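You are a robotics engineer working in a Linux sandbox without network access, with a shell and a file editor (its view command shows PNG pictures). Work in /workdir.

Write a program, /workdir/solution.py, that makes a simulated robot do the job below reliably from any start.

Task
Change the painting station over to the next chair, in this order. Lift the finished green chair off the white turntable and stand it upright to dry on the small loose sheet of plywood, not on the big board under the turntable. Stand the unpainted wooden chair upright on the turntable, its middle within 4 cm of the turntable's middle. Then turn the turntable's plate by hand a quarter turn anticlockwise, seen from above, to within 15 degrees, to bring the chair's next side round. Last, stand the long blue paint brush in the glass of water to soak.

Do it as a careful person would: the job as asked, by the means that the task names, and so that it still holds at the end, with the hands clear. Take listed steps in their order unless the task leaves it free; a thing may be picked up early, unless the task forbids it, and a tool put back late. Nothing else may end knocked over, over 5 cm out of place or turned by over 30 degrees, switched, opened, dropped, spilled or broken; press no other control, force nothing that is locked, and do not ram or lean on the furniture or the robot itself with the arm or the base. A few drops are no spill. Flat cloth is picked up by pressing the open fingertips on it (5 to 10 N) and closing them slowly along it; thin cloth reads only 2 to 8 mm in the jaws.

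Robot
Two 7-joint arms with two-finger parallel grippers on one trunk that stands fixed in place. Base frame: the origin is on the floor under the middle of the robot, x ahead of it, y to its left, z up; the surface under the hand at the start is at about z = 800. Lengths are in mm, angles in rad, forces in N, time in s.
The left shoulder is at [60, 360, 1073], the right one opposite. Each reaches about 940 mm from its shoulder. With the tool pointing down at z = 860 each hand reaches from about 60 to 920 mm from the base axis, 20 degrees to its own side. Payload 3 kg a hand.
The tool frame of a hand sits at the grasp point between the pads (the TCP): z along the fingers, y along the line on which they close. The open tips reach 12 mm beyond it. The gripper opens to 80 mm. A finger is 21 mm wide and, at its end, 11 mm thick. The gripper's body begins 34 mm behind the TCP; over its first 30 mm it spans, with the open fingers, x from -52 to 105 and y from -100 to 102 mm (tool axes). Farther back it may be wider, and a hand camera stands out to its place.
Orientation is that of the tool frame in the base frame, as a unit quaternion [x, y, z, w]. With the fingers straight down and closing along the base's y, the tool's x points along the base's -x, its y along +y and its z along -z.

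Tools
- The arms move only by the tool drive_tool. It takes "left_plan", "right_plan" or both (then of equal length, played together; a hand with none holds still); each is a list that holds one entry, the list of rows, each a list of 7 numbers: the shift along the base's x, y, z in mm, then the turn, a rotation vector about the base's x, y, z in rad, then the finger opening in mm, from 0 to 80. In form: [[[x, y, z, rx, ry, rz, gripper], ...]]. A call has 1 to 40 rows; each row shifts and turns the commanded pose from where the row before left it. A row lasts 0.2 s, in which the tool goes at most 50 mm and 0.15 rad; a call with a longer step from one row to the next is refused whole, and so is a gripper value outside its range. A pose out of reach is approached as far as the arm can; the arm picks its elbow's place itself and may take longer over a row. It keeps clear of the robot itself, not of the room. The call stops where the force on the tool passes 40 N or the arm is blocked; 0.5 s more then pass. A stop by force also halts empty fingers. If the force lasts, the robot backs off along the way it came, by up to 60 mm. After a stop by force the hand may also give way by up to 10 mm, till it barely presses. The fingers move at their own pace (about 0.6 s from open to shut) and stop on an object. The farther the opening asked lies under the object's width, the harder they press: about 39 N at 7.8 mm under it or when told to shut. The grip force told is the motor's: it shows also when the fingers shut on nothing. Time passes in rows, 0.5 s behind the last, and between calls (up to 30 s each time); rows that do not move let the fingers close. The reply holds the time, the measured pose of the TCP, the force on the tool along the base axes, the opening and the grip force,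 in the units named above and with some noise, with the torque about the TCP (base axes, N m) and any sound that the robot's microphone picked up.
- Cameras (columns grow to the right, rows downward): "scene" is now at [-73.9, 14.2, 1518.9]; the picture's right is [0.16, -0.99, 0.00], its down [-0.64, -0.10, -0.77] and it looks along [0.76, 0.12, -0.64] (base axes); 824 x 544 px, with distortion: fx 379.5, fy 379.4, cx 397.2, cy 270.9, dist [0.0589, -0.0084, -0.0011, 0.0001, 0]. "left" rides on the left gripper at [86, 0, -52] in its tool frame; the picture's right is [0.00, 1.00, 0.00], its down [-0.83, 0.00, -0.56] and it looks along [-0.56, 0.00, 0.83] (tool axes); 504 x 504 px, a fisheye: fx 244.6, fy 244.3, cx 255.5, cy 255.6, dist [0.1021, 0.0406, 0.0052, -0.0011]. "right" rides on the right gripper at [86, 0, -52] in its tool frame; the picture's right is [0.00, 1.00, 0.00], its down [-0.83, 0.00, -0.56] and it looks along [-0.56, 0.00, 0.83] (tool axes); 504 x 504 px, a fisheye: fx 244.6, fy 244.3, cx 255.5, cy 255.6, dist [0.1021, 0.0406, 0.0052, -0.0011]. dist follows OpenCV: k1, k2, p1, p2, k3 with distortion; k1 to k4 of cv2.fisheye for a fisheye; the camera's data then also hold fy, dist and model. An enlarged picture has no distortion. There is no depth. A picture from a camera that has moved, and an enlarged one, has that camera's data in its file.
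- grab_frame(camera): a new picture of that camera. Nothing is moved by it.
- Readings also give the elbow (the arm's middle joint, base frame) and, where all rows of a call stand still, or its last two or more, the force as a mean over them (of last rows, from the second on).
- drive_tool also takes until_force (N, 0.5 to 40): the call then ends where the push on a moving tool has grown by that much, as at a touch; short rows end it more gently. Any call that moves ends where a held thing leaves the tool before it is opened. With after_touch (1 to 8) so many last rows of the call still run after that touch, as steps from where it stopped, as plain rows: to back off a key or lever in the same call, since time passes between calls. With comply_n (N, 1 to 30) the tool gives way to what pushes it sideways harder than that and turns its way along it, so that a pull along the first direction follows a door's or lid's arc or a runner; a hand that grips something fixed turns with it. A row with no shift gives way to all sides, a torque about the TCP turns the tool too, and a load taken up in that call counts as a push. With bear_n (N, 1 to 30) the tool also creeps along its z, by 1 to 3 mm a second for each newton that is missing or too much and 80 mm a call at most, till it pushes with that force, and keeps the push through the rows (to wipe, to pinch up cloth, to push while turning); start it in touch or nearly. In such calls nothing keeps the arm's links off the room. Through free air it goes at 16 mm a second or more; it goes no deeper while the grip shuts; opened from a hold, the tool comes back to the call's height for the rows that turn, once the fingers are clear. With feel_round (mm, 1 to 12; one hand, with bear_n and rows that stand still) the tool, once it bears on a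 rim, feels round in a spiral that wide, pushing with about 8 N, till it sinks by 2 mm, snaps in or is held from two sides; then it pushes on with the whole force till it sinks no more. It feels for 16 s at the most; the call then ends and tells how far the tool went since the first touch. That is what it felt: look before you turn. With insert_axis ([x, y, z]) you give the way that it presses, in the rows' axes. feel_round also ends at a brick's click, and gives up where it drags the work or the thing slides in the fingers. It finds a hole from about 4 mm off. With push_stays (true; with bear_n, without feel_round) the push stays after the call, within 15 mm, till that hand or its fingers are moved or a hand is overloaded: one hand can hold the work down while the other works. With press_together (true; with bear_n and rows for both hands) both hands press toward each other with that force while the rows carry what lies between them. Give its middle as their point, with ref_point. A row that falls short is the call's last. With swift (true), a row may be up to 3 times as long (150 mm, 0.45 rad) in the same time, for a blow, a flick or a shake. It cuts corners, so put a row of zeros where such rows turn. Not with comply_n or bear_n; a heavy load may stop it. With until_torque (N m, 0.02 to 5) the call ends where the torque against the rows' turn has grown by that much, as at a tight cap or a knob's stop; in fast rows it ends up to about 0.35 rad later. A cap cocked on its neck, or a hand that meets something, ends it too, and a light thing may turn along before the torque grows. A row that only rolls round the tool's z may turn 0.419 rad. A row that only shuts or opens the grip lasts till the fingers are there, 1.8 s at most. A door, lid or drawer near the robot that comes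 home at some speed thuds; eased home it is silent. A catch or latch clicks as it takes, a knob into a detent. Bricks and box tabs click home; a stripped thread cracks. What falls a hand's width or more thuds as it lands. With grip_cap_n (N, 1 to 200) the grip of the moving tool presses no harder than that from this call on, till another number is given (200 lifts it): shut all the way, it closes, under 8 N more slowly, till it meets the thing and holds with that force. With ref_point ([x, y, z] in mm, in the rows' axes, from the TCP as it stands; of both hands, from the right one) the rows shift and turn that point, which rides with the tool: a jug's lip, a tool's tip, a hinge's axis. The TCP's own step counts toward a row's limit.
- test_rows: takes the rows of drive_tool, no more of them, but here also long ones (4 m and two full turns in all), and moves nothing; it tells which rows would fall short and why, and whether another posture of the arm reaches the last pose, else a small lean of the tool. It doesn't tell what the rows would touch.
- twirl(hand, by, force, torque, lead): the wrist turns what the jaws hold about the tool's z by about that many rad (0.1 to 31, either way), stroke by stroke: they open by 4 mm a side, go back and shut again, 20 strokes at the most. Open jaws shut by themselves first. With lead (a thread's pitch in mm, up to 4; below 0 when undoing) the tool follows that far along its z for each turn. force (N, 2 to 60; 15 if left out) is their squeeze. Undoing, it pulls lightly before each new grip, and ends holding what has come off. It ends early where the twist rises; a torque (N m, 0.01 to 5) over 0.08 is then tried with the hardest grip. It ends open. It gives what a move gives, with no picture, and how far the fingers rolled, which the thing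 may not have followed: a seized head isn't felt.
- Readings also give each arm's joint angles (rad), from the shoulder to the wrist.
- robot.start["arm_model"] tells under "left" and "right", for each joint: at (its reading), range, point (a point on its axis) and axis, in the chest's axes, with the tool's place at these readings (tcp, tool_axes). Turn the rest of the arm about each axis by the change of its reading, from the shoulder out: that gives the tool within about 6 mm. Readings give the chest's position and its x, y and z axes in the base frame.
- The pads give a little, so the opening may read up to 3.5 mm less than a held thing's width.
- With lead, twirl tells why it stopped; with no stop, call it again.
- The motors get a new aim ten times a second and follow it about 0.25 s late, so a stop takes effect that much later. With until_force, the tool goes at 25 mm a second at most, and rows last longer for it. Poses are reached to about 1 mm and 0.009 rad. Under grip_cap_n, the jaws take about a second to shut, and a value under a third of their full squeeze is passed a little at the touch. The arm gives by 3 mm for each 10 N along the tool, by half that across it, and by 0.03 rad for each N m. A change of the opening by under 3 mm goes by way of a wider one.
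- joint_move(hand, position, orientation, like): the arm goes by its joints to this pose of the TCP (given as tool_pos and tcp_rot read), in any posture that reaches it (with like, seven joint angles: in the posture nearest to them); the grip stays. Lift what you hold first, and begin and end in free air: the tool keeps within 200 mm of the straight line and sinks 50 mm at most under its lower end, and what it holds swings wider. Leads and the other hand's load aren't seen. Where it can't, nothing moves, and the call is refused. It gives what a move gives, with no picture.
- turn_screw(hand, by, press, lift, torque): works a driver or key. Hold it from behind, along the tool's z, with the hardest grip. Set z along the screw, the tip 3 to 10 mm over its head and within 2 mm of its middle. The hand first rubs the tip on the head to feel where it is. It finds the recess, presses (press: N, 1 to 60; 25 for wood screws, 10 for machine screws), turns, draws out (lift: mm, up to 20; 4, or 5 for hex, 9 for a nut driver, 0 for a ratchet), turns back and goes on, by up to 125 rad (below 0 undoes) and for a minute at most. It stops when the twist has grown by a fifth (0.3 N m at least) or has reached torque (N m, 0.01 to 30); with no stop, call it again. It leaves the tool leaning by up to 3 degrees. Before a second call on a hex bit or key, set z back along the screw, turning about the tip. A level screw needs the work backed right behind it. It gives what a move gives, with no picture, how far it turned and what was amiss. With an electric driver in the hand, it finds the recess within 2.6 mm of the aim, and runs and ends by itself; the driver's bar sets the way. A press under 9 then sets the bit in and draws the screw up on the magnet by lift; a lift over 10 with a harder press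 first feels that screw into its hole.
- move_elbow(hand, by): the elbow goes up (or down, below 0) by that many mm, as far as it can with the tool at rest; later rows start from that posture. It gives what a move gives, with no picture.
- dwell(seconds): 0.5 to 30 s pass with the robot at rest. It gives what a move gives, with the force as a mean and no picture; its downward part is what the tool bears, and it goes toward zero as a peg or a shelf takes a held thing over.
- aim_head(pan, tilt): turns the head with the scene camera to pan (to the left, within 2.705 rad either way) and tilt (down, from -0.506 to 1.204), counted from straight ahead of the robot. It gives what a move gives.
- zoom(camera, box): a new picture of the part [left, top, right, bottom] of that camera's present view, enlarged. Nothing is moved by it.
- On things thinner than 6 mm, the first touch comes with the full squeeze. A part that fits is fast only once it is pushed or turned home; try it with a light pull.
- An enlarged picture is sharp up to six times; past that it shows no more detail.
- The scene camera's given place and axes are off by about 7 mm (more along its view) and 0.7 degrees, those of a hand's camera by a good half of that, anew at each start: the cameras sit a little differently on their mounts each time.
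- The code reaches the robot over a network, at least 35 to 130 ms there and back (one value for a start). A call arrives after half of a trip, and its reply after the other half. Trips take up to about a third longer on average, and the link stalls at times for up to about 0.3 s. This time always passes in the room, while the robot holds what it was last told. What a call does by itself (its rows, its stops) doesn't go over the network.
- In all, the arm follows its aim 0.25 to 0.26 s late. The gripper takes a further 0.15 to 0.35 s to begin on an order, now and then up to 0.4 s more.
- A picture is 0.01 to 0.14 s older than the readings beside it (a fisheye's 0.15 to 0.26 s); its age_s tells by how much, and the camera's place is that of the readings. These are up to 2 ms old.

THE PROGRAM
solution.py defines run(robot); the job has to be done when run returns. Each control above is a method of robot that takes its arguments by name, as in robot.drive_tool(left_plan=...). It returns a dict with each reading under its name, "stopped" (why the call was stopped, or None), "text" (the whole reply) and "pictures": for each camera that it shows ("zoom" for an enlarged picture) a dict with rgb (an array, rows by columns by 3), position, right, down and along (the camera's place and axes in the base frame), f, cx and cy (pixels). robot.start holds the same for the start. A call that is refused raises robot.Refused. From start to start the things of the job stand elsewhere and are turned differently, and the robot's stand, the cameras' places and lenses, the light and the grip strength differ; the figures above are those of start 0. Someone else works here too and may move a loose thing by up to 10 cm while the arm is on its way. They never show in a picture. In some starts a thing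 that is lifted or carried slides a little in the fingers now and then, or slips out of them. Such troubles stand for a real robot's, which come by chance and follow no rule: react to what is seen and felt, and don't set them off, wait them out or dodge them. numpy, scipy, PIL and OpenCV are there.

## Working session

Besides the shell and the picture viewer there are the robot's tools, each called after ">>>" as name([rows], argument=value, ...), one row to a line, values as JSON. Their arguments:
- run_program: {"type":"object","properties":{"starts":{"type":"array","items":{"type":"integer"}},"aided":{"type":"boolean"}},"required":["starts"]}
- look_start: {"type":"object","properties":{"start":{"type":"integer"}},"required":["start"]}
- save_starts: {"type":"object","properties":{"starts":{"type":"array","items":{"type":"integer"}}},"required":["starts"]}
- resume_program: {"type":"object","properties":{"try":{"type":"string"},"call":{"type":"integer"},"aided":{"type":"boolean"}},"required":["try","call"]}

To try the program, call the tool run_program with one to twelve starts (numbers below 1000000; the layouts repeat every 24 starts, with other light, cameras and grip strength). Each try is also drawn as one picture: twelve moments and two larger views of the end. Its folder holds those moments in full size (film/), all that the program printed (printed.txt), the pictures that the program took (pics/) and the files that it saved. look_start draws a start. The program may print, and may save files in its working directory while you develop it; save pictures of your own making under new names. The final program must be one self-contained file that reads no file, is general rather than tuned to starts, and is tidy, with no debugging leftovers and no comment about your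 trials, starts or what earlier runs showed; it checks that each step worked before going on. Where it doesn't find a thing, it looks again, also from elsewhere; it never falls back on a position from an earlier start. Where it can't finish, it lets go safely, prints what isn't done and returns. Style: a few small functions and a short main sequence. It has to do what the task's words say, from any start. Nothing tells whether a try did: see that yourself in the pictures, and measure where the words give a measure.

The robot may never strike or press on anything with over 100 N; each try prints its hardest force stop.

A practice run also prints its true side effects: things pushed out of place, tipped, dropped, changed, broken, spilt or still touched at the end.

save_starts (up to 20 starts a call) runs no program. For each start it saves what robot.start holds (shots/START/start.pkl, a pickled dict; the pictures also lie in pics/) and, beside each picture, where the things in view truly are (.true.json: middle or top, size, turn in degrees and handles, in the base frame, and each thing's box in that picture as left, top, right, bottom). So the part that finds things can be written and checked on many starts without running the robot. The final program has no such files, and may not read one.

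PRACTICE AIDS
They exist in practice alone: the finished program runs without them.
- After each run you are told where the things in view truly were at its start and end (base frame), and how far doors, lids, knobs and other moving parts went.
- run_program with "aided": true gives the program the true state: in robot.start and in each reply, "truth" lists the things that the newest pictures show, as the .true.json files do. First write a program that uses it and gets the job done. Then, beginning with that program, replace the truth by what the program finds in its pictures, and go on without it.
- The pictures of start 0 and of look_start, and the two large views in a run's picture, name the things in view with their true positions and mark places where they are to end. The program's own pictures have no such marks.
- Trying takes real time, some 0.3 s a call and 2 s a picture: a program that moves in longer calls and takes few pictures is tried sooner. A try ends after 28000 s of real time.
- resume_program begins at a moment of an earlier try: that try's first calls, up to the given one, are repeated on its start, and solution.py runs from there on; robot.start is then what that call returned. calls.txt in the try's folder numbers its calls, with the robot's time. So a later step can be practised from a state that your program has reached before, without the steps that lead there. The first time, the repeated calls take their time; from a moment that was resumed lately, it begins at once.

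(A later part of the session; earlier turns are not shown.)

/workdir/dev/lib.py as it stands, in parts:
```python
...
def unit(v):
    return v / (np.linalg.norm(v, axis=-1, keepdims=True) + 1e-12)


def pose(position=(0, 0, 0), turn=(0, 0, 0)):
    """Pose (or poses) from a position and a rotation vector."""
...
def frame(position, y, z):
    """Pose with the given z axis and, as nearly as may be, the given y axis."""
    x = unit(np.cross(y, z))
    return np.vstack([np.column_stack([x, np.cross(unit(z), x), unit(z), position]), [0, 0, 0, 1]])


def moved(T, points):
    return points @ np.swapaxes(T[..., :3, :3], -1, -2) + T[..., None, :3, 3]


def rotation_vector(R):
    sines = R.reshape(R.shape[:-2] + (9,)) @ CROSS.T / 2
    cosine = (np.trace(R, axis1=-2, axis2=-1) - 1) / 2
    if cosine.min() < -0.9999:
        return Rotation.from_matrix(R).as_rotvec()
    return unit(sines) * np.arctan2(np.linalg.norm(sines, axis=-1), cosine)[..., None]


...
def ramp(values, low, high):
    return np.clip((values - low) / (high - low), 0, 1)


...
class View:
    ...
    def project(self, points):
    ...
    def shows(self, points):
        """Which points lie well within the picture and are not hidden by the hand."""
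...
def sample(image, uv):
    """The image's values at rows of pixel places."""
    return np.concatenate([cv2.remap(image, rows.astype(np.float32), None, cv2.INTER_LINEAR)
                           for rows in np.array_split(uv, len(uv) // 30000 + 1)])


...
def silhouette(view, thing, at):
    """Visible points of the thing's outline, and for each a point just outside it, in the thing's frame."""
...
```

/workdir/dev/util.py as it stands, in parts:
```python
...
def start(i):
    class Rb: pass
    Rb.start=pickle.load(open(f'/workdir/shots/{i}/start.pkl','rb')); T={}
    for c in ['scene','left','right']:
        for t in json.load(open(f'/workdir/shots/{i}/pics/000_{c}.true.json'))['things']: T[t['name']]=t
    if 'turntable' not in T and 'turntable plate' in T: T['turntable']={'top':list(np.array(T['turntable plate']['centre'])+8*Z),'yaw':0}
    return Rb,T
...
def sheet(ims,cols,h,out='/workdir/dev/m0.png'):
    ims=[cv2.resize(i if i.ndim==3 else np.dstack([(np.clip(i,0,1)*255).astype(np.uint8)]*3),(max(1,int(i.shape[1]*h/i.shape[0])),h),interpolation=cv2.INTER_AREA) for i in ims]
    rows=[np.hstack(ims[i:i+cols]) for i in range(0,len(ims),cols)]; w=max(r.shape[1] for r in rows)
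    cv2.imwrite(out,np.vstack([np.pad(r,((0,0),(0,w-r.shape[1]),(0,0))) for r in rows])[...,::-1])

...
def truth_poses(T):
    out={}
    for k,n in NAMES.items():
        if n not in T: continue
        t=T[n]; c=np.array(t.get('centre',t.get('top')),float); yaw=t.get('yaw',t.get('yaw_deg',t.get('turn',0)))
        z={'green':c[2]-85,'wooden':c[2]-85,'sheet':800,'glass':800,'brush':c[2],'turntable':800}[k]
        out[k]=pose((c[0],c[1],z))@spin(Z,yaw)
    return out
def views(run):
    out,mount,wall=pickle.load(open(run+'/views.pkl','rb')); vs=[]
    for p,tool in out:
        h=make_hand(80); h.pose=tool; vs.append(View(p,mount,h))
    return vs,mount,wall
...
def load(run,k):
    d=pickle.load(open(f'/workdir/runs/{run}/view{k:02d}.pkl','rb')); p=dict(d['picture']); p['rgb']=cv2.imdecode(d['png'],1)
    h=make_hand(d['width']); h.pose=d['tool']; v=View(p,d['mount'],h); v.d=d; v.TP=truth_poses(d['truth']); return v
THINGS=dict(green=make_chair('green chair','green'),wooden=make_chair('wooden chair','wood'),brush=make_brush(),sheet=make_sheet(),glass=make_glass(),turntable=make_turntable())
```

```bash
cd /workdir; cat src/f_station.py src/g_eyes.py
```

```text
# ---------------------------------------------------------------- the room, and moving in it

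class Room:
    """What is known of the things on the table, and the working (right) arm's way among them."""

    def __init__(self, robot):
        self.robot, self.arm, self.idle = robot, Arm(robot, 'right'), Arm(robot, 'left')
        self.green, self.wooden = make_chair('green chair', 'green'), make_chair('wooden chair', 'wood')
        self.turntable, self.sheet, self.glass, self.brush = make_turntable(), make_sheet(), make_glass(), make_brush()
        self.things = [self.turntable, self.sheet, self.glass, self.brush, self.green, self.wooden]
        self.wall = make_wall()

    def point(self, ahead, aside, z=TABLE_Z):
        """The point that far along the wall from the shoulder, and that far out from it."""
        return moved(self.wall.pose, np.array([[ahead, aside, z - TABLE_Z]]))[0]

    def obstacles(self, but=None):
        return [thing for thing in [self.wall, *self.things] if thing.pose is not None and thing is not but]

    def clearances(self, q, opening, touched=None, ignored=None, floor=TABLE_Z):
        """Distances of the arm and hand from each obstacle (columns), for rows of joint angles."""
        tools = self.arm.forward(q)[0]
        centres, radii = self.arm.balls(q)
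        points = np.concatenate([centres, moved(tools, PALM), moved(tools, fingers(opening))], 1)
        balls, solid = len(radii), len(radii) + len(PALM)
        radii = np.r_[radii, np.zeros(points.shape[1] - balls)]
        heights = points[..., 2] - radii
        gaps = [heights[:, :balls] - max(floor, TABLE_Z + 50), heights[:, :solid] - floor - 10,
                heights - floor + (40 if touched else 0)]
        gaps += [(thing.distance(points) - radii)[:, :solid if thing is touched else None] for thing in self.obstacles(ignored)]
        off_base = points[:, 8:] - self.arm.shoulder
        off_base[..., 2] = np.maximum(off_base[..., 2], 0)
        gaps.append(np.linalg.norm(off_base, axis=2) - radii[8:] - 130)
        other, other_radii = self.idle.balls(self.idle.joints[None])
        other = np.vstack([other[0], self.idle.shoulder - np.outer([0, 150, 300], Z)])
        few = np.r_[:balls, balls:len(radii):6]
        apart = cdist(other, points[:, few].reshape(-1, 3)) - np.r_[other_radii + 25, 160, 110, 110][:, None]
        gaps.append(apart.min(0).reshape(len(q), -1) - radii[few])
        return np.stack([gap.min(1) for gap in gaps], 1)

    def load_clearances(self, q, thing, hold):
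        """The same for a thing that the tool holds at that pose."""
        points = moved(self.arm.forward(q)[0] @ np.linalg.inv(hold), thing.edges[::3, 0])
        gaps = [points[..., 2] - TABLE_Z - 15] + [other.distance(points) for other in self.obstacles(thing)]
        return np.stack([gap.min(1) for gap in gaps], 1) - 8

    def route(self, goal):
        """Postures by which the empty hand gets to the goal posture, high above the table."""
        arm, ends = self.arm, np.array([self.arm.joints, goal])
        want = self.clearances(ends, 80, floor=HIGH - 40).min(1) - 2
        shifts = [self.wall.pose[:3, :3] @ s for s in ([-30, 30, 60], [-70, 90, 130], [-150, 200, 200])]
        tools = arm.forward(ends)[0]
        outs, ins = [[[]] + [[q] for q in arm.solve(pose(shifts) @ tool, np.tile(end, (3, 1)), 12)[0]]
                     for end, tool in zip(ends, tools)]
        middle = arm.forward(ends.mean(0, keepdims=True))[0]
        middle[0, :3, 3] = self.point(430, 420, 1250)
        hubs = [[], list(arm.solve(middle, ends.mean(0, keepdims=True), 20, 0.3)[0])]
        for hub, (out, into) in itertools.product(hubs, sorted(itertools.product(range(4), repeat=2), key=sum)):
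            stops = [ends[0]] + outs[out] + hub + ins[into] + [goal]
            way = np.vstack([np.linspace(a, b, int(np.abs(b - a).max() / 0.07) + 2) for a, b in zip(stops, stops[1:])])
            off = np.linalg.norm(arm.forward(way)[0][:, None, :3, 3] - tools[:, :3, 3], axis=2)
            if (self.clearances(way, 80, floor=HIGH - 40).min(1) > np.minimum(30, (want + 0.1 * off).min(1))).all():
                return stops[1:]
        return None

    def rise(self):
        """Lifts the hand above everything on the table."""
        high = hoisted(self.arm.tool, HAND, HIGH + 5)
        if high[2, 3] > self.arm.tool[2, 3] + 8:
            self.arm.go(high, step=30)

    def travel(self, goal):
        self.rise()
        stops = self.route(goal)
        if stops is None:
            raise Failed('there is no free way for the arm')
        for q in stops:
            self.arm.swing(q)

    def park_idle_arm(self):
        idle = self.idle
        idle.go(pose(max(0, 1200 - idle.tool[2, 3]) * Z) @ idle.tool, step=40)
        idle.swing(idle.postures((pose(idle.shoulder + (130, 250, 150)) @ spin(Y, 180))[None])[0][0])


def tightness(gaps, from_here=False):
    """Cost of passing obstacles at these distances (rows along a way); inf if it comes too near one."""
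    if (gaps < (np.minimum(6, gaps[0] - 1) if from_here else 6)).any():
        return np.inf
    return float(((np.clip(36 - gaps.min(0), 0, 30) / 30) ** 2).sum())


# ---------------------------------------------------------------- looking for things

class Eyes:
    """Keeps the room's things up to date with the working hand's camera."""

    SURVEY = ((700, 220), (330, 300), (330, 680), (520, 150), (200, 200), (560, 560), (180, 520), (400, 880))

    def __init__(self, room):
        self.room, self.arm, self.mount, self.places = room, room.arm, np.eye(4), []
        picture = room.robot.start['pictures']['right']
        self.lens = np.linalg.inv(self.arm.tool) @ frame(picture['position'], picture['down'], picture['along'])

    def look(self):
        """A picture, once the arm is at rest."""
        self.arm.call('dwell', seconds=0.5)
        hand = make_hand(float(self.arm.read('width')))
        hand.pose = self.arm.tool
        return View(self.room.robot.grab_frame(camera='right')['pictures']['right'], self.mount, hand)

    def get_bearings(self):
        """Corrects the camera's mount and finds the wall, turning the hand for another look if need be."""
        arm, fitted = self.arm, 0.0
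        for turn in (-25, 50, -75, 100):
            view = self.look()
            mount, share = calibrate(view.picture, arm.tool)
            if share > fitted:
                self.mount, fitted = mount, share
            self.room.wall.pose, score = find_wall(View(view.picture, self.mount), arm.shoulder, arm.tool[:3, 3])
            if fitted > 0.55 and score > 0.33:
                arm.wall = self.room.wall.pose
                return
            arm.go(pose(20 * Z) @ arm.tool @ spin(Z, turn))
        raise Failed('the wall beside the table was not made out')

    def look_at(self, point, fresh=False):
        """Moves the camera to see the point; fresh asks for a side that it has not been on lately."""
        room, arm = self.room, self.arm
        room.rise()
        if arm.opening < 80:
            arm.grip(80)
        turns, leans, rolls = grid(np.arange(0, 360, 30), (12, 28, 44), np.arange(0, 360, 90)).T
        aims = pose(point) @ spin(Z, turns) @ spin(Y, 180 - leans) @ spin(Z, rolls)
        under = HIGH + 10 - moved(aims @ spin(X, -14) @ np.linalg.inv(self.lens), HAND)[..., 2].min(1)
        distances = np.maximum(330, under / np.cos(np.radians(leans)))
        cameras = aims @ pose(-distances[:, None] * Z) @ spin(X, -14)
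        q, costs = arm.postures(cameras @ np.linalg.inv(self.lens))
        costs += 0.25 * np.linalg.norm(q - arm.joints, axis=1) + np.abs(leans - 28) / 50 + distances / 400
        for place in self.places[-6:] if fresh else []:
            costs += 3 * np.exp(-(np.linalg.norm(cameras[:, :3, 3] - place, axis=1) / 170) ** 2)
        for i in np.argsort(costs)[:np.isfinite(costs).sum()]:
            if room.clearances(q[i][None], 80).min() > 40 and room.route(q[i]):
                room.travel(q[i])
                break
        view = self.look()
        self.places.append(view.camera[:3, 3])
        return view

    def spots(self, view, thing, radius):
        """Points of the table, the sheet and the plate that the picture shows, within a radius of the thing."""
        room = self.room
        across = np.arange(-min(radius, 1020), min(radius, 1020), thing.steps[0])
        spots = grid(across, across, [TABLE_Z]) + (thing.pose[:3, 3] if radius < 1020 else self.arm.shoulder) * (1, 1, 0)
        spots = spots[(room.wall.distance(spots) > 0) & (np.linalg.norm((spots - self.arm.shoulder)[:, :2], axis=1) < 1020)]
        for support, top in ((room.sheet, SHEET_Z), (room.turntable, PLATE_Z)):
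            if support.pose is not None and thing.grasps:
                spots[support.distance(spots * (1, 1, 0) + (top - 5) * Z) < 0, 2] = top
        return spots[view.shows(spots + 40 * Z)]

    def search(self, view, thing, radius, fallen=False):
        """Best pose of the thing in the picture, and its score; fallen lets it lie in any way."""
        spots, best = self.spots(view, thing, radius), (None, 0.0)
        for rest in thing.rests if fallen else thing.rests[:1]:
            best = best_of([best, spot(view, thing, resting(view, thing, spots, rest))])
            if best[1] > thing.sure + 0.13:
                break
        if thing is self.room.brush and fallen:
            best = best_of([best, spot(view, thing, self.room.glass.pose @ SOAKING)])
        return best

    def survey(self):
        """Looks over the table till every thing has been seen for sure."""
        scores = {thing: thing.sure for thing in self.room.things}
        for count, place in enumerate(2 * self.SURVEY):
            view = self.look_at(self.room.point(*place), fresh=count >= len(self.SURVEY))
            for thing in self.room.things:
                at, score = self.search(view, thing, np.inf)
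                score -= max(0.0, np.linalg.norm(at[:3, 3] - view.camera[:3, 3]) - 500) / 2000 if score else 0.0
                if score > scores[thing]:
                    thing.pose, scores[thing] = at, score
            missing = [thing.name for thing in self.room.things if thing.pose is None]
            if count >= 2 and not missing:
                return
        raise Failed('not found: ' + ', '.join(missing))

    def notice(self, view, but):
        """Follows up the loose things in the picture that have been moved."""
        for thing in self.room.things[1:]:
            if thing is not but and view.shows(moved(thing.pose, thing.corners)).mean() > 0.6:
                before = settle(view, thing, thing.pose)
                at, score = before if before[1] > thing.sure else self.search(view, thing, 150)
                if score > thing.sure and thing.shift(at, thing.pose) > 20:
                    thing.pose = at

    def confirm(self, view, thing):
        """Refines the thing's pose, if the picture shows it about where it was; tells whether it does."""
        at, score = settle(view, thing, thing.pose)
        if score > thing.sure - 0.1 and thing.shift(at, thing.pose) < 25:
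            thing.pose = at
            return True
        return False

    def locate(self, thing):
        """Finds the thing anew: round its last place from several sides, then all over the table."""
        near = moved(thing.pose, thing.corners).mean(0)
        for count, point in enumerate([near] * 3 + [self.room.point(*place) for place in self.SURVEY]):
            view = self.look_at(point, fresh=count > 0)
            self.notice(view, thing)
            at, score = self.search(view, thing, (150, 280)[count] if count < 2 else np.inf, fallen=True)
            if score > thing.sure:
                thing.pose = at
                return view
        raise Failed(f'the {thing.name} was not found')

    def hold_of(self, view, thing, hold):
        """The tool's pose on the held thing as the picture shows it, which may have slid or swung in the jaws."""
        across, along, swing = grid(np.arange(-30, 31, 3), np.arange(-6, 25, 3), np.arange(-60, 61, 2)).T
        poses = self.arm.tool @ pose(np.c_[across, 0 * along, along]) @ spin(Y, swing) @ np.linalg.inv(hold)
        ratings = rate(view, thing, poses) - 0.002 * (np.abs(across) + np.abs(along) + np.abs(swing))
        at, score = poses[ratings.argmax()], ratings.max()
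        if thing.outlined:
            at, score = settle(view, thing, at, level=False)
        return np.linalg.inv(at) @ self.arm.tool if score > 0.45 else hold
```

```bash
cd /workdir; cat src/h_hand.py src/m_main.py; cat dev/z_debug.py dev/dbg.sh dev/mk.sh
```

```text
# ---------------------------------------------------------------- carrying

# Ways to set a thing down: its poses on a base, the poses from which the base is looked at before, and their costs.
Goals = namedtuple('Goals', 'base poses lookouts costs')
BACK = pose(-70 * Z)


def plan_carry(room, q, thing, grasp, goals):
    """The way from posture q with the thing in hand: (tool poses from the lift to the goal, which goal, cost)."""
    arm, start = room.arm, room.arm.forward(q[None])[0][0]
    corners = moved(np.linalg.inv(grasp.tool), thing.corners)
    ends = goals.base.pose @ goals.poses @ grasp.tool
    hands = moved(ends, PALM)
    which = np.flatnonzero(np.isfinite(goals.costs) & (goals.base.distance(hands).min(1) > 6) & (hands[..., 2].min(1) > TABLE_Z + 15))
    if len(which):
        postures, strain = arm.postures(ends[which])
        which = which[np.isfinite(strain) & (room.clearances(postures, grasp.opening, thing, ignored=thing).min(1) > -30)]
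    ends = ends[which]
    for extra in (0, 70, 150) if len(which) else ():
        lookouts = pose(extra * Z) @ goals.base.pose @ goals.lookouts[which] @ grasp.tool
        level = max(moved(lookouts, corners)[..., 2].min(), min(moved(start, corners)[:, 2].min(), PLATE_Z) + 30 + extra)
        lift = hoisted(start, corners, level)
        overs = pose((lookouts - ends)[:, 2:3, 3] * Z) @ ends
        there, effort = arm.follow(q, [start, np.broadcast_to(lift, ends.shape), lookouts, overs])
        down, effort_down = arm.follow(there[:, -1], [overs, ends, ends @ BACK, hoisted(ends @ BACK, HAND, HIGH + 5)])

        def surcharge(i):
            cost = tightness(room.load_clearances(there[i], thing, grasp.tool), True)
            if np.isfinite(cost):
                cost += tightness(room.clearances(np.vstack([there[i], down[i]]), grasp.opening, thing, ignored=thing), True)
            return cost

        i, cost = cheapest(goals.costs[which] + extra / 150 + effort + effort_down / 2, surcharge)
        if i is not None:
            return [lift, lookouts[i], overs[i], ends[i]], which[i], cost
    return None, None, np.inf


def plan_pick(room, thing, goals):
    """Index of a grasp with which the thing can be brought to a goal, and the posture from which to come down."""
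    arm = room.arm
    tools = thing.pose @ np.array([grasp.tool for grasp in thing.grasps])
    q, costs = arm.postures(tools)
    tracks, effort = arm.follow(q, [tools, tools @ BACK, hoisted(tools @ BACK, HAND, HIGH + 5)])
    costs += effort + [grasp.cost for grasp in thing.grasps] + 1.5 * np.maximum(0, -tools[:, 2, 0])

    def surcharge(i):
        near = tightness(room.clearances(tracks[i], thing.grasps[i].opening, thing))
        return near + 0.5 * plan_carry(room, q[i], thing, thing.grasps[i], goals)[2] if np.isfinite(near) else near

    i = cheapest(costs, surcharge, 4)[0]
    return None if i is None else (i, tracks[i, -1])


def free_places(room, thing):
    """Goals on the bare table, to put a thing down and take it anew."""
    ahead, aside, turns = grid((330, 430), (200, 320, 440), np.arange(0, 360, 45)).T
    along = np.linalg.solve(room.wall.pose, room.turntable.pose[:, 3])[0] - 865
    poses = pose(np.c_[ahead + along, aside, 0 * aside - thing.corners[:, 2].min()]) @ spin(Z, turns)
    points = moved(room.wall.pose @ poses, thing.edges[::3, 0])
    free = np.min([other.distance(points).min(1) for other in room.obstacles(thing)], axis=0)
    handy = np.cos(np.radians(turns - (180 if thing is room.brush else 270)))
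    costs = np.where(free > 40, 1 - handy + np.maximum(0, 1 - free / 120), np.inf)
    return Goals(room.wall, poses, pose(70 * Z) @ poses, costs)


def touch_down(arm, target, force, beyond=14):
    """Lowers the tool to about the target, gently at the end; tells whether it met something there."""
    if arm.go(pose(9 * Z) @ target, step=4, until_force=force + 1):
        raise Failed(f"the hand was stopped on its way down: {arm.state['stopped']}")
    return bool(arm.go(pose(-beyond * Z) @ target, step=1.2, until_force=force))


def pick(room, eyes, thing, choice):
    """Takes the thing with the chosen grasp; returns the grasp as it came out."""
    arm, (i, hover) = room.arm, choice
    grasp = thing.grasps[i]
    thing.grasps[i] = grasp._replace(cost=grasp.cost + 0.4)
    room.travel(hover)
    view = eyes.look()
    eyes.notice(view, thing)
    if view.shows(moved(thing.pose, thing.corners)).mean() > 0.8 and not eyes.confirm(view, thing):
        raise Failed(f'the {thing.name} is not where it was')
    arm.opening = grasp.opening
    arm.reach(thing.pose @ grasp.tool @ BACK)
    if not eyes.confirm(eyes.look(), thing):
        raise Failed(f'the {thing.name} is not where it was')
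    target = thing.pose @ grasp.tool
    try:
        arm.reach(target @ pose(-35 * Z), step=10)
        if thing is room.brush:
            if touch_down(arm, target, 2.5, 3.5):
                arm.go(pose(0.8 * Z) @ arm.tool)
        else:
            arm.reach(target, step=4, until_force=3)
        width = arm.grip(0)
        if abs(width - grasp.width) > 4.5:
            raise Failed(f'the jaws closed to {width:.0f} mm, not on the {thing.name}')
    except Failed:
        arm.grip(grasp.opening)
        arm.go(target @ BACK, step=10)
        raise
    offset = np.linalg.solve(thing.pose, arm.tool)
    return grasp._replace(tool=offset)


def holding(arm, grasp):
    return arm.read('width') > grasp.width - 4.5


def put(room, eyes, thing, grasp, goals):
    """Carries the held thing to one of the goals and lets go of it there."""
    arm = room.arm
    try:
        for _ in range(4):
            stops, goal, _ = plan_carry(room, arm.joints, thing, grasp, goals)
            if stops is None:
                raise Failed(f'there is no way to set the {thing.name} down')
            arm.reach(stops[0], step=10)
            arm.reach(stops[1], step=25)
            view = eyes.look()
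            grasp = grasp._replace(tool=eyes.hold_of(view, thing, grasp.tool))
            eyes.notice(view, thing)
            if goals.base is not room.wall:
                eyes.confirm(view, goals.base)
            end = goals.base.pose @ goals.poses[goal] @ grasp.tool
            if np.linalg.norm(moved(end, HAND) - moved(stops[3], HAND), axis=1).max() < 30:
                break
        arm.reach(pose((arm.tool - end)[2, 3] * Z) @ end)
        if not touch_down(arm, end, 2.0) or not holding(arm, grasp):
            raise Failed(f'the {thing.name} met nothing to stand on')
    finally:
        thing.pose = arm.tool @ np.linalg.inv(grasp.tool)
    release(room, grasp)


def release(room, grasp):
    room.arm.grip(grasp.opening)
    room.arm.go(room.arm.tool @ BACK, step=10)
    room.rise()


def put_aside(room, eyes, thing, grasp):
    """Gets rid of a held thing gently: on a free place, or else straight below."""
    try:
        put(room, eyes, thing, grasp, free_places(room, thing))
    except Failed:
        if holding(room.arm, grasp):
            room.arm.go(pose(-300 * Z) @ room.arm.tool, step=3, until_force=2.5)
            release(room, grasp)


def bring(room, eyes, thing, goals, arrived):
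    """Moves the thing to one of the goals, trying again till it is seen to have arrived."""
    for _ in range(10):
        grasp = None
        try:
            choice, way = plan_pick(room, thing, goals), goals
            if choice is None:
                way = free_places(room, thing)
                choice = plan_pick(room, thing, way)
            if choice is None:
                raise Failed(f'there is no way to take the {thing.name}')
            grasp = pick(room, eyes, thing, choice)
            put(room, eyes, thing, grasp, way)
        except Failed as trouble:
            print(f'Trying again: {trouble}')
            if grasp and holding(room.arm, grasp):
                put_aside(room, eyes, thing, grasp)
        eyes.locate(thing)
        if arrived():
            return
    raise Failed(f'the {thing.name} could not be put in its place')


def drag_plate(room, degrees):
    """Turns the plate by about that much with the shut fingertips near its rim."""
    arm, centre = room.arm, room.turntable.pose[:3, 3] * (1, 1, 0) + PLATE_Z * Z
    outward = np.degrees(np.arctan2(*(centre - arm.shoulder)[1::-1]))
    middles, tilts, yaws, shares = grid(outward + np.arange(110, 251, 10), (35, 50, 65), (-30, -15, 0, 15, 30), (0, 0.4)).T
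    arcs = []
    for turn in np.linspace(-degrees / 2, degrees / 2, int(abs(degrees) / 3) + 2):
        tips = (pose(centre) @ spin(Z, middles + turn) @ pose((PLATE_RADIUS - 18, 0, 15.5)))[:, :3, 3]
        arcs.append(pose(tips) @ spin(Z, outward + yaws + shares * turn) @ spin(Y, 180 - tilts) @ spin(Z, 180))
    first, last = [hoisted(pose(30 * Z) @ end @ pose(-20 * Z), HAND, HIGH + 5) for end in (arcs[0], arcs[-1])]
    q, strain = arm.postures(first)
    tracks, effort = arm.follow(q, [first, pose(30 * Z) @ arcs[0], *arcs[::4], arcs[-1], pose(30 * Z) @ arcs[-1], last])
    i = cheapest(strain + effort + np.abs(tilts - 50) / 60, lambda i: tightness(room.clearances(tracks[i], 0, room.turntable)))[0]
    if i is None:
        raise Failed("the plate's rim is out of reach")
    room.travel(q[i])
    arm.grip(0)
    arm.reach(pose(30 * Z) @ arcs[0][i])
    if touch_down(arm, arcs[0][i], 2.5, 6):
        height = pose((arm.tool - arcs[0][i])[2, 3] * Z)
        arm.drive(np.array([height @ tools[i] for tools in arcs[:1] * 3 + arcs + arcs[-1:]]), bear_n=4, insert_axis=[0, 0, -1])
    arm.go(pose(30 * Z) @ arm.tool, step=6)
    arm.go(hoisted(arm.tool @ pose(-20 * Z), HAND, HIGH + 5))


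# ---------------------------------------------------------------- the job

def standing(chair, level):
    return chair.pose[2, 2] > 0.98 and abs(chair.pose[2, 3] - level) < 12


def move_green_chair(room, eyes):
    along, turns = grid((0, -30, 30), np.arange(0, 360, 15)).T
    poses = pose(np.outer(along, X) + (SHEET_Z - TABLE_Z) * Z) @ spin(Z, turns) @ pose(-9 * Y)

    def arrived():
        feet = moved(np.linalg.inv(room.sheet.pose) @ room.green.pose, grid((-35, 35), (-27, 45), [0]))
        return standing(room.green, SHEET_Z) and (np.abs(feet[:, :2]) < (104, 74)).all()

    bring(room, eyes, room.green, Goals(room.sheet, poses, pose(60 * Z) @ poses, np.abs(along) / 40), arrived)


def off_centre(room):
    return np.linalg.norm((room.wooden.pose - room.turntable.pose)[:2, 3])


def move_wooden_chair(room, eyes):
    nearer, turns = grid((0, 10, 20), np.arange(0, 360, 15)).T
    towards = unit((room.arm.shoulder - room.turntable.pose[:3, 3]) * (1, 1, 0))
    poses = pose(np.outer(nearer, towards) + (PLATE_Z - TABLE_Z) * Z) @ spin(Z, turns)
    bring(room, eyes, room.wooden, Goals(room.turntable, poses, pose(30 * Z) @ poses, nearer / 15),
          lambda: standing(room.wooden, PLATE_Z) and off_centre(room) < 30)


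def turn_plate(room, eyes):
    """Turns the plate a quarter turn; the chair on it shows how far it has gone."""
    wanted = heading(room.wooden.pose) + 90
    for _ in range(5):
        missing = (wanted - heading(room.wooden.pose) + 180) % 360 - 180
        if abs(missing) < 6:
            return
        try:
            drag_plate(room, np.clip(missing, -95, 95))
        except Failed as trouble:
            print(f'Trying again: {trouble}')
        eyes.locate(room.wooden)
        if not standing(room.wooden, PLATE_Z) or off_centre(room) > 36:
            raise Failed('the wooden chair has left the middle of the plate')
    raise Failed('the plate did not turn as far as it should')


def soak_brush(room, eyes):
    turns, slopes, sides = grid(np.arange(0, 360, 20), (72, 62), (-110, 110)).T
    tips = np.outer(42 / np.tan(np.radians(slopes)), X) + 8 * Z
    poses = spin(Z, turns) @ pose(tips) @ spin(Y, slopes) @ pose(-112.5 * X)
    lookouts = pose(115 * Z) @ poses @ pose(np.outer(sides, Y) + 70 * Z)

    def arrived():
        tip = moved(np.linalg.inv(room.glass.pose) @ room.brush.pose, 112.5 * X[None])[0]
        return room.brush.pose[2, 0] < -0.6 and np.hypot(*tip[:2]) < GLASS_RADIUS + 10

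    bring(room, eyes, room.brush, Goals(room.glass, poses, lookouts, (72 - slopes) / 30), arrived)


def run(robot):
    room = Room(robot)
    eyes = Eyes(room)
    steps = [(move_green_chair, 'stand the green chair on the plywood sheet'),
             (move_wooden_chair, 'stand the wooden chair on the turntable'),
             (turn_plate, 'turn the plate a quarter turn'),
             (soak_brush, 'stand the brush in the glass')]
    try:
        eyes.get_bearings()
        room.park_idle_arm()
        eyes.survey()
        while steps:
            steps[0][0](room, eyes)
            print(f'Done: {steps.pop(0)[1]}')
    except (Failed, robot.Refused) as trouble:
        print(f'Gave up: {trouble}. Not done: ' + '; '.join(text for _, text in steps))
        room.rise()


# ---- development logging
import pickle, time
np.set_printoptions(suppress=True, precision=1, linewidth=220)
_LOG = open('log.txt', 'w'); _T0 = time.time(); _TRUTH = {}; _N = [0, 0]; _VIEWS = []
_NAMES = {'green chair': 'finished model chair', 'wooden chair': 'small wooden chair', 'plywood sheet': 'plywood sheet', 'glass': 'rinsing glass', 'brush': 'blue art brush', 'turntable': 'turntable'}
def _log(*a): print(f'[{time.time() - _T0:4.0f}]', *a, file=_LOG, flush=True)
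def _desc(thing, at):
    if at is None: return 'none'
    c = moved(at, np.array([[0, 0, {'g': 85, 'w': 85}.get(thing.name[0], 0) if 'chair' in thing.name else 0]]))[0]
    s = f'{c} yaw {heading(at):.1f} tilt {np.degrees(np.arccos(np.clip(at[2, 2], -1, 1))):.1f}'
    t = _TRUTH.get(_NAMES.get(thing.name))
    if t: s += f"  TRUE {t.get('centre', t.get('top'))} yaw {t.get('yaw')} tilt {t.get('tilt')}"
    return s
def _wrap(cls, name, after):
    old = getattr(cls, name) if cls else globals()[name]
    def new(*a, **k):
        try:
            r = old(*a, **k)
        except Exception as e:
            _log(name, 'RAISED', repr(e)); raise
        after(r, *a, **k); return r
    setattr(cls, name, new) if cls else globals().__setitem__(name, new)
def _call(r, arm, name, **k):
    _N[0] += 1
    if name != 'dwell':
        s = arm.state
        _log(f'  #{_N[0]}', name[:5], arm.side[0], 't', s['t'], arm.read('tool_pos'), 'F', arm.read('ft_force'), 'w', arm.read('width'), {a: b for a, b in k.items() if a in ('until_force', 'bear_n')} or '', (s['stopped'] or '')[:110], [x for x in s if 'reach' in x] or '')
_wrap(Arm, 'call', _call)
_grab = View.__init__
class _Spy:
    def __init__(self, robot): self._r = robot
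    def __getattr__(self, n): return getattr(self._r, n)
    def grab_frame(self, **k):
        r = self._r.grab_frame(**k); _N[0] += 1; _TRUTH.clear(); _TRUTH.update({t['name']: t for t in r.get('truth', [])}); return r
def _look(v, eyes):
    p = {k: x for k, x in v.picture.items() if k != 'rgb'}
    _VIEWS.append(dict(picture=p, png=cv2.imencode('.png', v.picture['rgb'])[1], tool=eyes.arm.tool, width=float(eyes.arm.read('width')), mount=eyes.mount, truth=dict(_TRUTH), q=eyes.arm.joints,
                       poses={t.name: t.pose for t in eyes.room.things + [eyes.room.wall]}))
    pickle.dump(_VIEWS[-1], open(f'view{len(_VIEWS) - 1:02d}.pkl', 'wb')); _log(f'#{_N[0]} VIEW', len(_VIEWS) - 1, 'q', eyes.arm.joints.round(2).tolist())
_wrap(Eyes, 'look', _look)
_wrap(Eyes, 'search', lambda r, e, v, t, rad, **k: (r[1] > t.sure - 0.05 or rad < 1000 or k) and _log('search', t.name, rad, f'{r[1]:.2f}', _desc(t, r[0])))
_wrap(Eyes, 'confirm', lambda r, e, v, t: _log('confirm', t.name, r, f'{settle(v, t, t.pose)[1]:.2f}', _desc(t, t.pose)))
_wrap(Eyes, 'hold_of', lambda r, e, v, t, h: _log('hold', t.name, f'shift {t.shift(np.linalg.inv(r), np.linalg.inv(h)):.1f}', _desc(t, e.arm.tool @ np.linalg.inv(r)), 'assumed', _desc(t, e.arm.tool @ np.linalg.inv(h)).split('TRUE')[0]))
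_wrap(None, 'plan_pick', lambda r, room, t, g: _log('PLAN', t.name, 'to', g.base.name, r and (r[0], t.grasps[r[0]].width, t.grasps[r[0]].tool[:3, 3], 'z', (t.pose @ t.grasps[r[0]].tool)[:3, 2].round(2).tolist())))
for _n in ('pick', 'put', 'drag_plate'): _wrap(None, _n, lambda r, *a, _n=_n: _log(_n, 'ok'))
_wrap(Eyes, 'get_bearings', lambda r, e: _log('wall', e.room.wall.pose[:3, 3], heading(e.room.wall.pose).round(1), 'mount', e.mount[:3, 3]))
_run = run
def run(robot):
    _run(_Spy(robot)); _log('END')
cd /workdir; sh dev/mk.sh && cat dev/lib.py dev/z_debug.py > solution.py && python3 -m py_compile solution.py && python3 -m pyflakes solution.py 2>/dev/null
cd /workdir; cat src/[a-y]_*.py > dev/lib.py; python3 -m py_compile dev/lib.py
```

```bash
cd /workdir; cat dev/util.py; ls runs dev shots | head -120
```

```text
import sys,pickle,json,time,glob,os; sys.path.insert(0,'/workdir/dev')
from lib import *
np.set_printoptions(suppress=True,precision=2,linewidth=200)
def start(i):
    class Rb: pass
    Rb.start=pickle.load(open(f'/workdir/shots/{i}/start.pkl','rb')); T={}
    for c in ['scene','left','right']:
        for t in json.load(open(f'/workdir/shots/{i}/pics/000_{c}.true.json'))['things']: T[t['name']]=t
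    if 'turntable' not in T and 'turntable plate' in T: T['turntable']={'top':list(np.array(T['turntable plate']['centre'])+8*Z),'yaw':0}
    return Rb,T
def true_wall(T):
    p=T['turntable plate']; c=np.array(p['centre']); f=unit(c-p['handles'][0]); return frame(c*(1,1,0)+800*Z-187*np.cross(Z,f),np.cross(Z,f),Z)
def draw(view,things,scale=2,crop=None):
    im=cv2.resize(view.picture['rgb'],None,fx=scale,fy=scale,interpolation=cv2.INTER_CUBIC); al=[]
    for th,at in things:
        p,_=silhouette(view,th,at)
        if len(p)==0: continue
        uv=(view.project(moved(at,p))+.5)*scale-.5; al.append(uv)
        for u in uv: cv2.circle(im,tuple(u.round().astype(int)),1,(255,0,0),-1)
    if crop and al:
        al=np.vstack(al); a=np.maximum(al.min(0)-crop,0).astype(int); b=(al.max(0)+crop).astype(int); im=im[a[1]:b[1],a[0]:b[0]]
    return im
def sheet(ims,cols,h,out='/workdir/dev/m0.png'):
    ims=[cv2.resize(i if i.ndim==3 else np.dstack([(np.clip(i,0,1)*255).astype(np.uint8)]*3),(max(1,int(i.shape[1]*h/i.shape[0])),h),interpolation=cv2.INTER_AREA) for i in ims]
    rows=[np.hstack(ims[i:i+cols]) for i in range(0,len(ims),cols)]; w=max(r.shape[1] for r in rows)
    cv2.imwrite(out,np.vstack([np.pad(r,((0,0),(0,w-r.shape[1]),(0,0))) for r in rows])[...,::-1])

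NAMES={'green':'finished model chair','wooden':'small wooden chair','sheet':'plywood sheet','glass':'rinsing glass','brush':'blue art brush','turntable':'turntable'}
def truth_poses(T):
    out={}
    for k,n in NAMES.items():
        if n not in T: continue
        t=T[n]; c=np.array(t.get('centre',t.get('top')),float); yaw=t.get('yaw',t.get('yaw_deg',t.get('turn',0)))
        z={'green':c[2]-85,'wooden':c[2]-85,'sheet':800,'glass':800,'brush':c[2],'turntable':800}[k]
        out[k]=pose((c[0],c[1],z))@spin(Z,yaw)
    return out
def views(run):
    out,mount,wall=pickle.load(open(run+'/views.pkl','rb')); vs=[]
    for p,tool in out:
        h=make_hand(80); h.pose=tool; vs.append(View(p,mount,h))
    return vs,mount,wall
def true_room(i):
    Rb,T=start(i); TP=truth_poses(T); room=Room(Rb); room.wall.pose=true_wall(T)@pose(4*Y)
    for k,v in TP.items(): getattr(room,k).pose=v
    room.turntable.pose=pose(room.turntable.pose[:3,3]); room.glass.pose=pose(room.glass.pose[:3,3])
    room.idle.state=dict(Rb.start); room.idle.state['left_joint angles']=[-0.57,-0.9,-0.33,2.46,-0.25,1.56,-0.78]
    room.arm.wall=room.wall.pose
    return room
def load(run,k):
    d=pickle.load(open(f'/workdir/runs/{run}/view{k:02d}.pkl','rb')); p=dict(d['picture']); p['rgb']=cv2.imdecode(d['png'],1)
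    h=make_hand(d['width']); h.pose=d['tool']; v=View(p,d['mount'],h); v.d=d; v.TP=truth_poses(d['truth']); return v
THINGS=dict(green=make_chair('green chair','green'),wooden=make_chair('wooden chair','wood'),brush=make_brush(),sheet=make_sheet(),glass=make_glass(),turntable=make_turntable())
dev:
__pycache__
cam.py
chk.py
dbg.sh
exp1.py
exp2.py
exp3.py
exph.py
fitchair.py
lib.py
m0.png
m1.png
m2.png
mk.sh
model0.py
mont.py
o0.png
o1.png
o2.png
sim.py
summ.py
t1.py
t10.py
t11.py
t12.py
t2.py
t3.py
t4.py
t5.py
t6.py
t7.py
t8.py
t9.py
tips.py
util.py
views.pkl
z_debug.py

runs:
003_start0
004_start0
005_start0
006_start0
007_start0
007_start10
007_start14
007_start2
007_start23
007_start6
008_start4

shots:
0
1
10
11
12
13
14
15
16
17
18
19
2
20
21
22
23
3
4
5
6
7
8
9
```

```bash
cd /workdir; cat dev/t12.py | head -40; grep -v '^\[ *[0-9]*\]   #' runs/008_start4/log.txt | cut -c1-230 | head -90
```

```text
from util import *
for i in [0,2,6,10,14,23]:
    room=true_room(i) if i!=10 else true_room(10); TP={t.name:t.pose for t in room.things}; eyes=Eyes(room)
    vs,mount,wall=views(f'../runs/007_start{i}'); row=[]
    for k in (0,1,2,3,5):
        t0=time.time(); at,sc=eyes.search(vs[k],room.turntable,np.inf); row.append('s%.2f d%.0f t%.1f'%(sc,room.turntable.shift(at,TP['turntable']),time.time()-t0))
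    print(i,row)
[   6] #2 VIEW 0 q [-0.04, -0.82, -0.02, 2.68, -0.02, 1.28, -0.05]
[   8] wall [  60.1 -576.6  800. ] 0.2 mount [-4.5  2.3  6.5]
[  33] #9 VIEW 1 q [-0.01, 0.13, 0.02, 1.9, -0.01, 0.98, 0.02]
[  34] search turntable inf 0.86 [ 970.  -390.7  800. ] yaw -0.0 tilt 0.0  TRUE [974.0, -391.0, 880.0] yaw -180.0 tilt None
[  37] search brush inf 0.70 [ 532.3 -226.8  804.3] yaw 127.5 tilt 0.0  TRUE [527.0, -222.0, 805.0] yaw 129.0 tilt 0
[  38] search green chair inf 0.89 [ 948.8 -348.3  958.8] yaw -130.2 tilt 1.9  TRUE [939.0, -349.0, 965.0] yaw -129.0 tilt 0
[  40] search wooden chair inf 0.75 [ 769.3 -493.9  885. ] yaw -136.4 tilt 0.0  TRUE [772.0, -488.0, 885.0] yaw -123.0 tilt 0
[  57] #12 VIEW 2 q [-0.12, 0.1, -0.0, 1.8, 0.15, 1.82, -0.74]
[  59] search plywood sheet inf 0.81 [450.1 143.4 800. ] yaw 82.7 tilt 0.0  TRUE [451.0, 142.0, 804.0] yaw -97.0 tilt 0
[  63] search brush inf 0.98 [ 522.5 -219.6  804.3] yaw 128.5 tilt 0.0  TRUE [527.0, -222.0, 805.0] yaw 129.0 tilt 0
[  82] #15 VIEW 3 q [0.67, -0.06, 0.11, 2.1, 0.16, 1.07, -1.38]
[  84] search plywood sheet inf 0.98 [450.2 144.1 800. ] yaw 83.4 tilt 0.0  TRUE [451.0, 142.0, 804.0] yaw -97.0 tilt 0
[  86] search glass inf 0.90 [330.9 -42.6 800. ] yaw 0.0 tilt 0.0  TRUE [332.0, -44.0, 846.0] yaw 160.0 tilt 0
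[  95] PLAN green chair to plywood sheet (np.int64(30), 8, array([ 28. , -37.2, 155. ]), 'z', [0.52, 0.46, -0.72])
[ 122] #21 VIEW 4 q [-0.08, 0.6, -0.02, 1.34, 0.8, 0.8, 1.66]
[ 122] confirm green chair True 0.60 [ 946.1 -354.9  953.6] yaw -129.4 tilt 1.0  TRUE [939.0, -349.0, 965.0] yaw -129.0 tilt 0
[ 128] #24 VIEW 5 q [-0.13, 0.58, 0.03, 1.43, 0.89, 0.74, 1.52]
[ 128] confirm green chair True 0.62 [ 947.9 -356.5  950.9] yaw -127.5 tilt 4.8  TRUE [939.0, -349.0, 965.0] yaw -129.0 tilt 0
[ 140] pick ok
[ 163] #31 VIEW 6 q [0.22, 0.43, 0.49, 1.74, 0.55, 1.37, 0.8]
[ 163] hold green chair shift 17.1 [432.3 140.8 959.4] yaw -19.8 tilt 2.4  TRUE [443.0, 135.0, 968.0] yaw -21.0 tilt 4 assumed [445.1 136.3 953.6] yaw -21.7 tilt 0.1  
[ 164] search plywood sheet 150 0.55 [449.8 141.6 800. ] yaw 83.4 tilt 0.0  TRUE [451.0, 142.0, 804.0] yaw -97.0 tilt 0
[ 164] confirm plywood sheet False 0.55 [450.2 144.1 800. ] yaw 83.4 tilt 0.0  TRUE [451.0, 142.0, 804.0] yaw -97.0 tilt 0
[ 193] put ok
[ 202] #41 VIEW 7 q [0.32, 0.74, 0.17, 1.02, 0.59, 1.86, 1.03]
[ 203] search glass 150 0.65 [331.7 -45.5 800. ] yaw 0.0 tilt 0.0  TRUE [332.0, -44.0, 846.0] yaw 160.0 tilt 0
[ 216] search green chair 150 0.76 [454.7 127.4 894. ] yaw -21.3 tilt 0.0  TRUE [459.0, 128.0, 894.0] yaw -24.0 tilt 0
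[ 219] PLAN wooden chair to turntable (np.int64(18), 67, array([  0. , -35.8, 152.2]), 'z', [0.43, -0.45, -0.78])
[ 246] #48 VIEW 8 q [-0.01, 0.14, -0.05, 2.0, -0.81, 0.63, -1.81]
[ 246] confirm wooden chair False 0.54 [ 769.3 -493.9  885. ] yaw -136.4 tilt 0.0  TRUE [772.0, -488.0, 885.0] yaw -123.0 tilt 0
[ 246] pick RAISED Failed('the wooden chair is not where it was')
[ 253] #51 VIEW 9 q [-0.01, -0.12, -0.05, 2.26, -0.62, 0.59, -1.09]
[ 268] search wooden chair 150 0.61 [ 760.2 -485.9  890.4] yaw -32.0 tilt 32.9  TRUE [772.0, -488.0, 885.0] yaw -123.0 tilt 0
[ 290] #55 VIEW 10 q [0.19, 0.49, -0.03, 1.35, -0.6, 1.36, -2.4]
[ 292] search wooden chair 280 0.81 [ 768.8 -487.3  885. ] yaw -123.8 tilt 0.0  TRUE [772.0, -488.0, 885.0] yaw -123.0 tilt 0
[ 295] PLAN wooden chair to turntable (np.int64(17), 8, array([-28. , -37.2, 155. ]), 'z', [-0.17, -0.49, -0.86])
[ 308] #59 VIEW 11 q [0.14, 0.69, -0.11, 1.03, -0.43, 1.63, -0.87]
[ 309] confirm wooden chair True 0.79 [ 769.8 -487.7  885. ] yaw -123.4 tilt 0.0  TRUE [772.0, -488.0, 885.0] yaw -123.0 tilt 0
[ 315] #62 VIEW 12 q [0.13, 0.7, -0.1, 1.21, -0.44, 1.46, -0.8]
[ 315] confirm wooden chair True 0.74 [ 770.2 -487.1  885. ] yaw -122.7 tilt 0.0  TRUE [772.0, -488.0, 885.0] yaw -123.0 tilt 0
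[ 325] pick ok
[ 347] #69 VIEW 13 q [-0.08, 0.92, 0.16, 0.86, -0.49, 0.94, -2.13]
[ 347] hold wooden chair shift 0.0 [ 971.2 -393.   995.5] yaw -45.0 tilt 0.4  TRUE [972.0, -392.0, 995.0] yaw -45.0 tilt 0 assumed [ 971.2 -393.   995.5] yaw -45.0 tilt 0.4  
[ 347] confirm turntable True 0.89 [ 973.3 -389.4  800. ] yaw -0.0 tilt 0.0  TRUE [974.0, -391.0, 880.0] yaw -180.0 tilt None
[ 365] put ok
[ 374] #78 VIEW 14 q [-0.08, 0.37, 0.04, 1.49, -0.11, 0.69, -1.99]
[ 375] search wooden chair 150 0.85 [ 976.4 -384.9  957.4] yaw -45.3 tilt 1.9  TRUE [974.0, -387.0, 965.0] yaw -45.0 tilt 0
[ 414] drag_plate ok
[ 424] #90 VIEW 15 q [0.17, 0.34, -0.06, 1.65, -0.86, 0.6, -1.91]
[ 425] search wooden chair 150 0.91 [ 973.1 -392.3  958.5] yaw 45.7 tilt 1.7  TRUE [970.0, -390.0, 965.0] yaw 45.0 tilt 0
[ 428] PLAN brush to glass (np.int64(0), 6, array([-37.,   0.,   9.]), 'z', [0.0, 0.0, -1.0])
[ 441] #93 VIEW 16 q [0.16, -0.16, 0.06, 2.22, 0.01, 1.08, -2.02]
[ 441] search plywood sheet 150 0.58 [450.9 149.  800. ] yaw 83.0 tilt 0.0  TRUE [451.0, 142.0, 804.0] yaw -97.0 tilt 0
[ 441] confirm brush True 1.04 [ 523.2 -217.3  804.3] yaw 128.8 tilt 0.0  TRUE [527.0, -222.0, 805.0] yaw 129.0 tilt 0
[ 448] #96 VIEW 17 q [0.24, 0.18, -0.0, 2.4, 0.0, 0.57, -2.02]
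[ 449] confirm brush True 1.04 [ 522.7 -220.3  804.3] yaw 129.4 tilt 0.0  TRUE [527.0, -222.0, 805.0] yaw 129.0 tilt 0
[ 461] pick ok
[ 489] #105 VIEW 18 q [0.25, -0.02, -0.02, 2.23, 0.62, 2.04, 0.51]
[ 489] hold brush shift 11.6 [ 335.  -159.7 1054.3] yaw -20.1 tilt 67.9  TRUE [338.0, -161.0, 1057.0] yaw -19.0 tilt 72 assumed [ 338.9 -161.1 1053. ] yaw -20.1 tilt 71.9  
[ 489] confirm glass True 0.84 [329.4 -43.3 800. ] yaw 0.0 tilt 0.0  TRUE [332.0, -44.0, 846.0] yaw 160.0 tilt 0
[ 525] put ok
[ 534] #115 VIEW 19 q [0.24, 0.12, 0.01, 1.92, 0.56, 1.75, 0.7]
[ 535] search brush 150 0.80 [293.4 -30.8 893.8] yaw -19.7 tilt 50.0  TRUE [297.0, -32.0, 901.0] yaw -19.0 tilt 53
[ 535] END
```

```bash
cd /workdir/dev; cat > t13.py <<'E'
from util import *
import copy
# joint fit: mount (6), focal scale, chair scale xy / z, edge bias ; truth poses fixed
def meas(view,thing,at,reach):
    points,outside=silhouette(view,thing,at)
    if len(points)<20: return None
    uv=view.project(moved(at,points)); normal=unit(view.project(moved(at,outside))-uv)
    offsets=np.arange(-reach-1,reach+1.1,.5)
    prof=sample(view.colour,uv[:,None]+offsets[:,None]*normal[:,None])
    st=np.linalg.norm(prof[:,4:]-prof[:,:-4],axis=2); offsets=offsets[2:-2]
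    vote=(st*np.exp(-.3*(offsets/reach)**2)+1e-4)**8; miss=vote@offsets/vote.sum(1)
    w=ramp(st.max(1),.03,.12)/(1+(3*miss/reach)**2)
    return points,uv+miss[:,None]*normal,normal,w
def solve(items,free,verbose=True):
    x=np.zeros(10)
    def setup(v,x):
        if not hasattr(v,'c0'): v.c0=frame(v.picture['position'],v.picture['down'],v.picture['along']); v.f0=(v.picture['f'],v.picture['fy']); v.m0=np.linalg.inv(v.c0)@v.camera
        v.camera=v.c0@v.m0@pose(x[:3],x[3:6]/300); v.picture=dict(v.picture,f=v.f0[0]*(1+x[6]/100),fy=v.f0[1]*(1+x[6]/100))
    def S(th,x): return np.diag([1+x[7]/100,1+x[7]/100,1+x[8]/100,1]) if 'chair' in th.name else np.eye(4)
    for reach in (10,8,6,4,4,3,3,2,2):
        M=[]
        for v,th,at in items:
            setup(v,x); m=meas(v,th,at@S(th,x),reach)
            if m: M.append((v,th,at,m))
        def res(x):
            out=[]
            for v,th,at,(p,t,n,w) in M:
                setup(v,x); out.append(np.sqrt(w)*(((v.project(moved(at@S(th,x),p))-t)*n).sum(1)+x[9]))
            return np.concatenate(out)
        r=res(x); J=np.array([(res(x+np.eye(10)[k]*.3)-r)/.3 for k in free]).T
        x[free]-=np.linalg.solve(J.T@J+.01*np.eye(len(free)),J.T@r)
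    r=res(x); v=M[0][0]; m=v.m0@pose(x[:3],x[3:6]/300)
    print('n',len(M),'rms %.3f'%r.std(),'x',x,'mount',m[:3,3],np.degrees(rotation_vector(m[:3,:3])),'was',v.m0[:3,3],np.degrees(rotation_vector(v.m0[:3,:3])))
    for v,_,_ in items: setup(v,np.zeros(10))
sets={}
items=[]
for k in range(1,20):
    v=load('008_start4',k)
    for n in ('green','wooden','sheet'):
        if n in v.TP and k not in (6,13): items.append((v,THINGS[n],v.TP[n]))
sets[4]=items
for i in (0,2,6,14,23):
    TP=truth_poses(start(i)[1]); vs,_,_=views(f'../runs/007_start{i}')
    sets[i]=[(v,THINGS[n],TP[n]) for v in vs for n in ('green','wooden','sheet') if v.shows(moved(TP[n],THINGS[n].corners)).mean()>.8]
for i,items in sets.items():
    print('start',i)
    solve(items,[0,1,2,3,4,5]); solve(items,list(range(10)))
E
OMP_NUM_THREADS=1 python3 t13.py
```

```text
start 4
n 24 rms 0.401 x [ 1.48 -0.71 -2.93 -0.71 -0.43  0.99  0.    0.    0.    0.  ] mount [-3.04  1.61  3.54] [-0.13 -0.07  0.22] was [-4.52  2.31  6.47] [0.   0.01 0.03]
n 25 rms 0.410 x [ 0.02 -1.84 -1.27 -1.45  0.74  1.57  0.17  1.32 -1.83 -0.23] mount [-4.5   0.47  5.2 ] [-0.27  0.15  0.33] was [-4.52  2.31  6.47] [0.   0.01 0.03]
start 0
n 8 rms 0.316 x [-1.96 -2.45 -0.52 -0.82  2.32 -0.03  0.    0.    0.    0.  ] mount [-3.17 -3.81 -3.36] [-0.16  0.49  0.11] was [-1.21 -1.36 -2.84] [-0.    0.05  0.12]
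n 8 rms 0.329 x [-1.87 -2.8  -2.09 -1.42  2.17  0.19  0.33 -2.17  0.84 -0.18] mount [-3.08 -4.16 -4.94] [-0.27  0.46  0.15] was [-1.21 -1.36 -2.84] [-0.    0.05  0.12]
start 2
n 10 rms 0.348 x [ 4.22  1.39 -2.33  1.9  -2.7  -0.59  0.    0.    0.    0.  ] mount [ 3.88 -2.67  1.5 ] [ 0.37 -0.58 -0.24] was [-0.35 -4.05  3.82] [ 0.01 -0.06 -0.13]
n 10 rms 0.351 x [ 3.88  1.46  0.41  2.11 -2.61 -0.71 -0.54  0.39 -0.38 -0.14] mount [ 3.54 -2.59  4.24] [ 0.41 -0.56 -0.26] was [-0.35 -4.05  3.82] [ 0.01 -0.06 -0.13]
start 6
n 8 rms 0.325 x [-0.47  2.06  0.25  1.94  1.7   1.54  0.    0.    0.    0.  ] mount [ 2.01  0.66 -3.73] [0.37 0.4  0.44] was [ 2.48 -1.4  -3.98] [-0.    0.07  0.14]
n 8 rms 0.325 x [-0.75 -1.08  2.69  0.73  1.85  1.62  0.13 -1.54 -1.95 -0.23] mount [ 1.73 -2.48 -1.29] [0.14 0.43 0.45] was [ 2.48 -1.4  -3.98] [-0.    0.07  0.14]
start 14
n 11 rms 0.353 x [ 1.23  4.57 -1.64  1.97 -1.72  0.93  0.    0.    0.    0.  ] mount [-3.13  3.79 -0.29] [ 0.38 -0.33  0.18] was [-4.36 -0.78  1.35] [ 0. -0.  0.]
n 11 rms 0.366 x [ 1.46  3.37  0.41  1.42 -1.83  1.07 -0.23 -0.54 -0.5  -0.19] mount [-2.9   2.59  1.75] [ 0.27 -0.35  0.21] was [-4.36 -0.78  1.35] [ 0. -0.  0.]
start 23
n 8 rms 0.330 x [ 0.2  -0.07 -0.93 -0.71  0.72  0.97  0.    0.    0.    0.  ] mount [-0.59 -2.86 -0.08] [-0.14  0.18  0.28] was [-0.79 -2.79  0.85] [-0.    0.05  0.1 ]
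n 8 rms 0.318 x [ 0.62 -1.28 -0.53 -1.18  0.67  0.89  0.32 -2.17 -1.08 -0.23] mount [-0.17 -4.07  0.32] [-0.23  0.17  0.26] was [-0.79 -2.79  0.85] [-0.    0.05  0.1 ]
```

```bash
cd /workdir/dev; cat > t14.py <<'E'
from util import *
vs=[load('008_start4',k) for k in (6,9,13,18)]
sheet([v.picture['rgb'] for v in vs]+[vs[0].maps['warm'],vs[1].maps['wood']],3,504)
E
python3 t14.py
```

```text
(no output)
```

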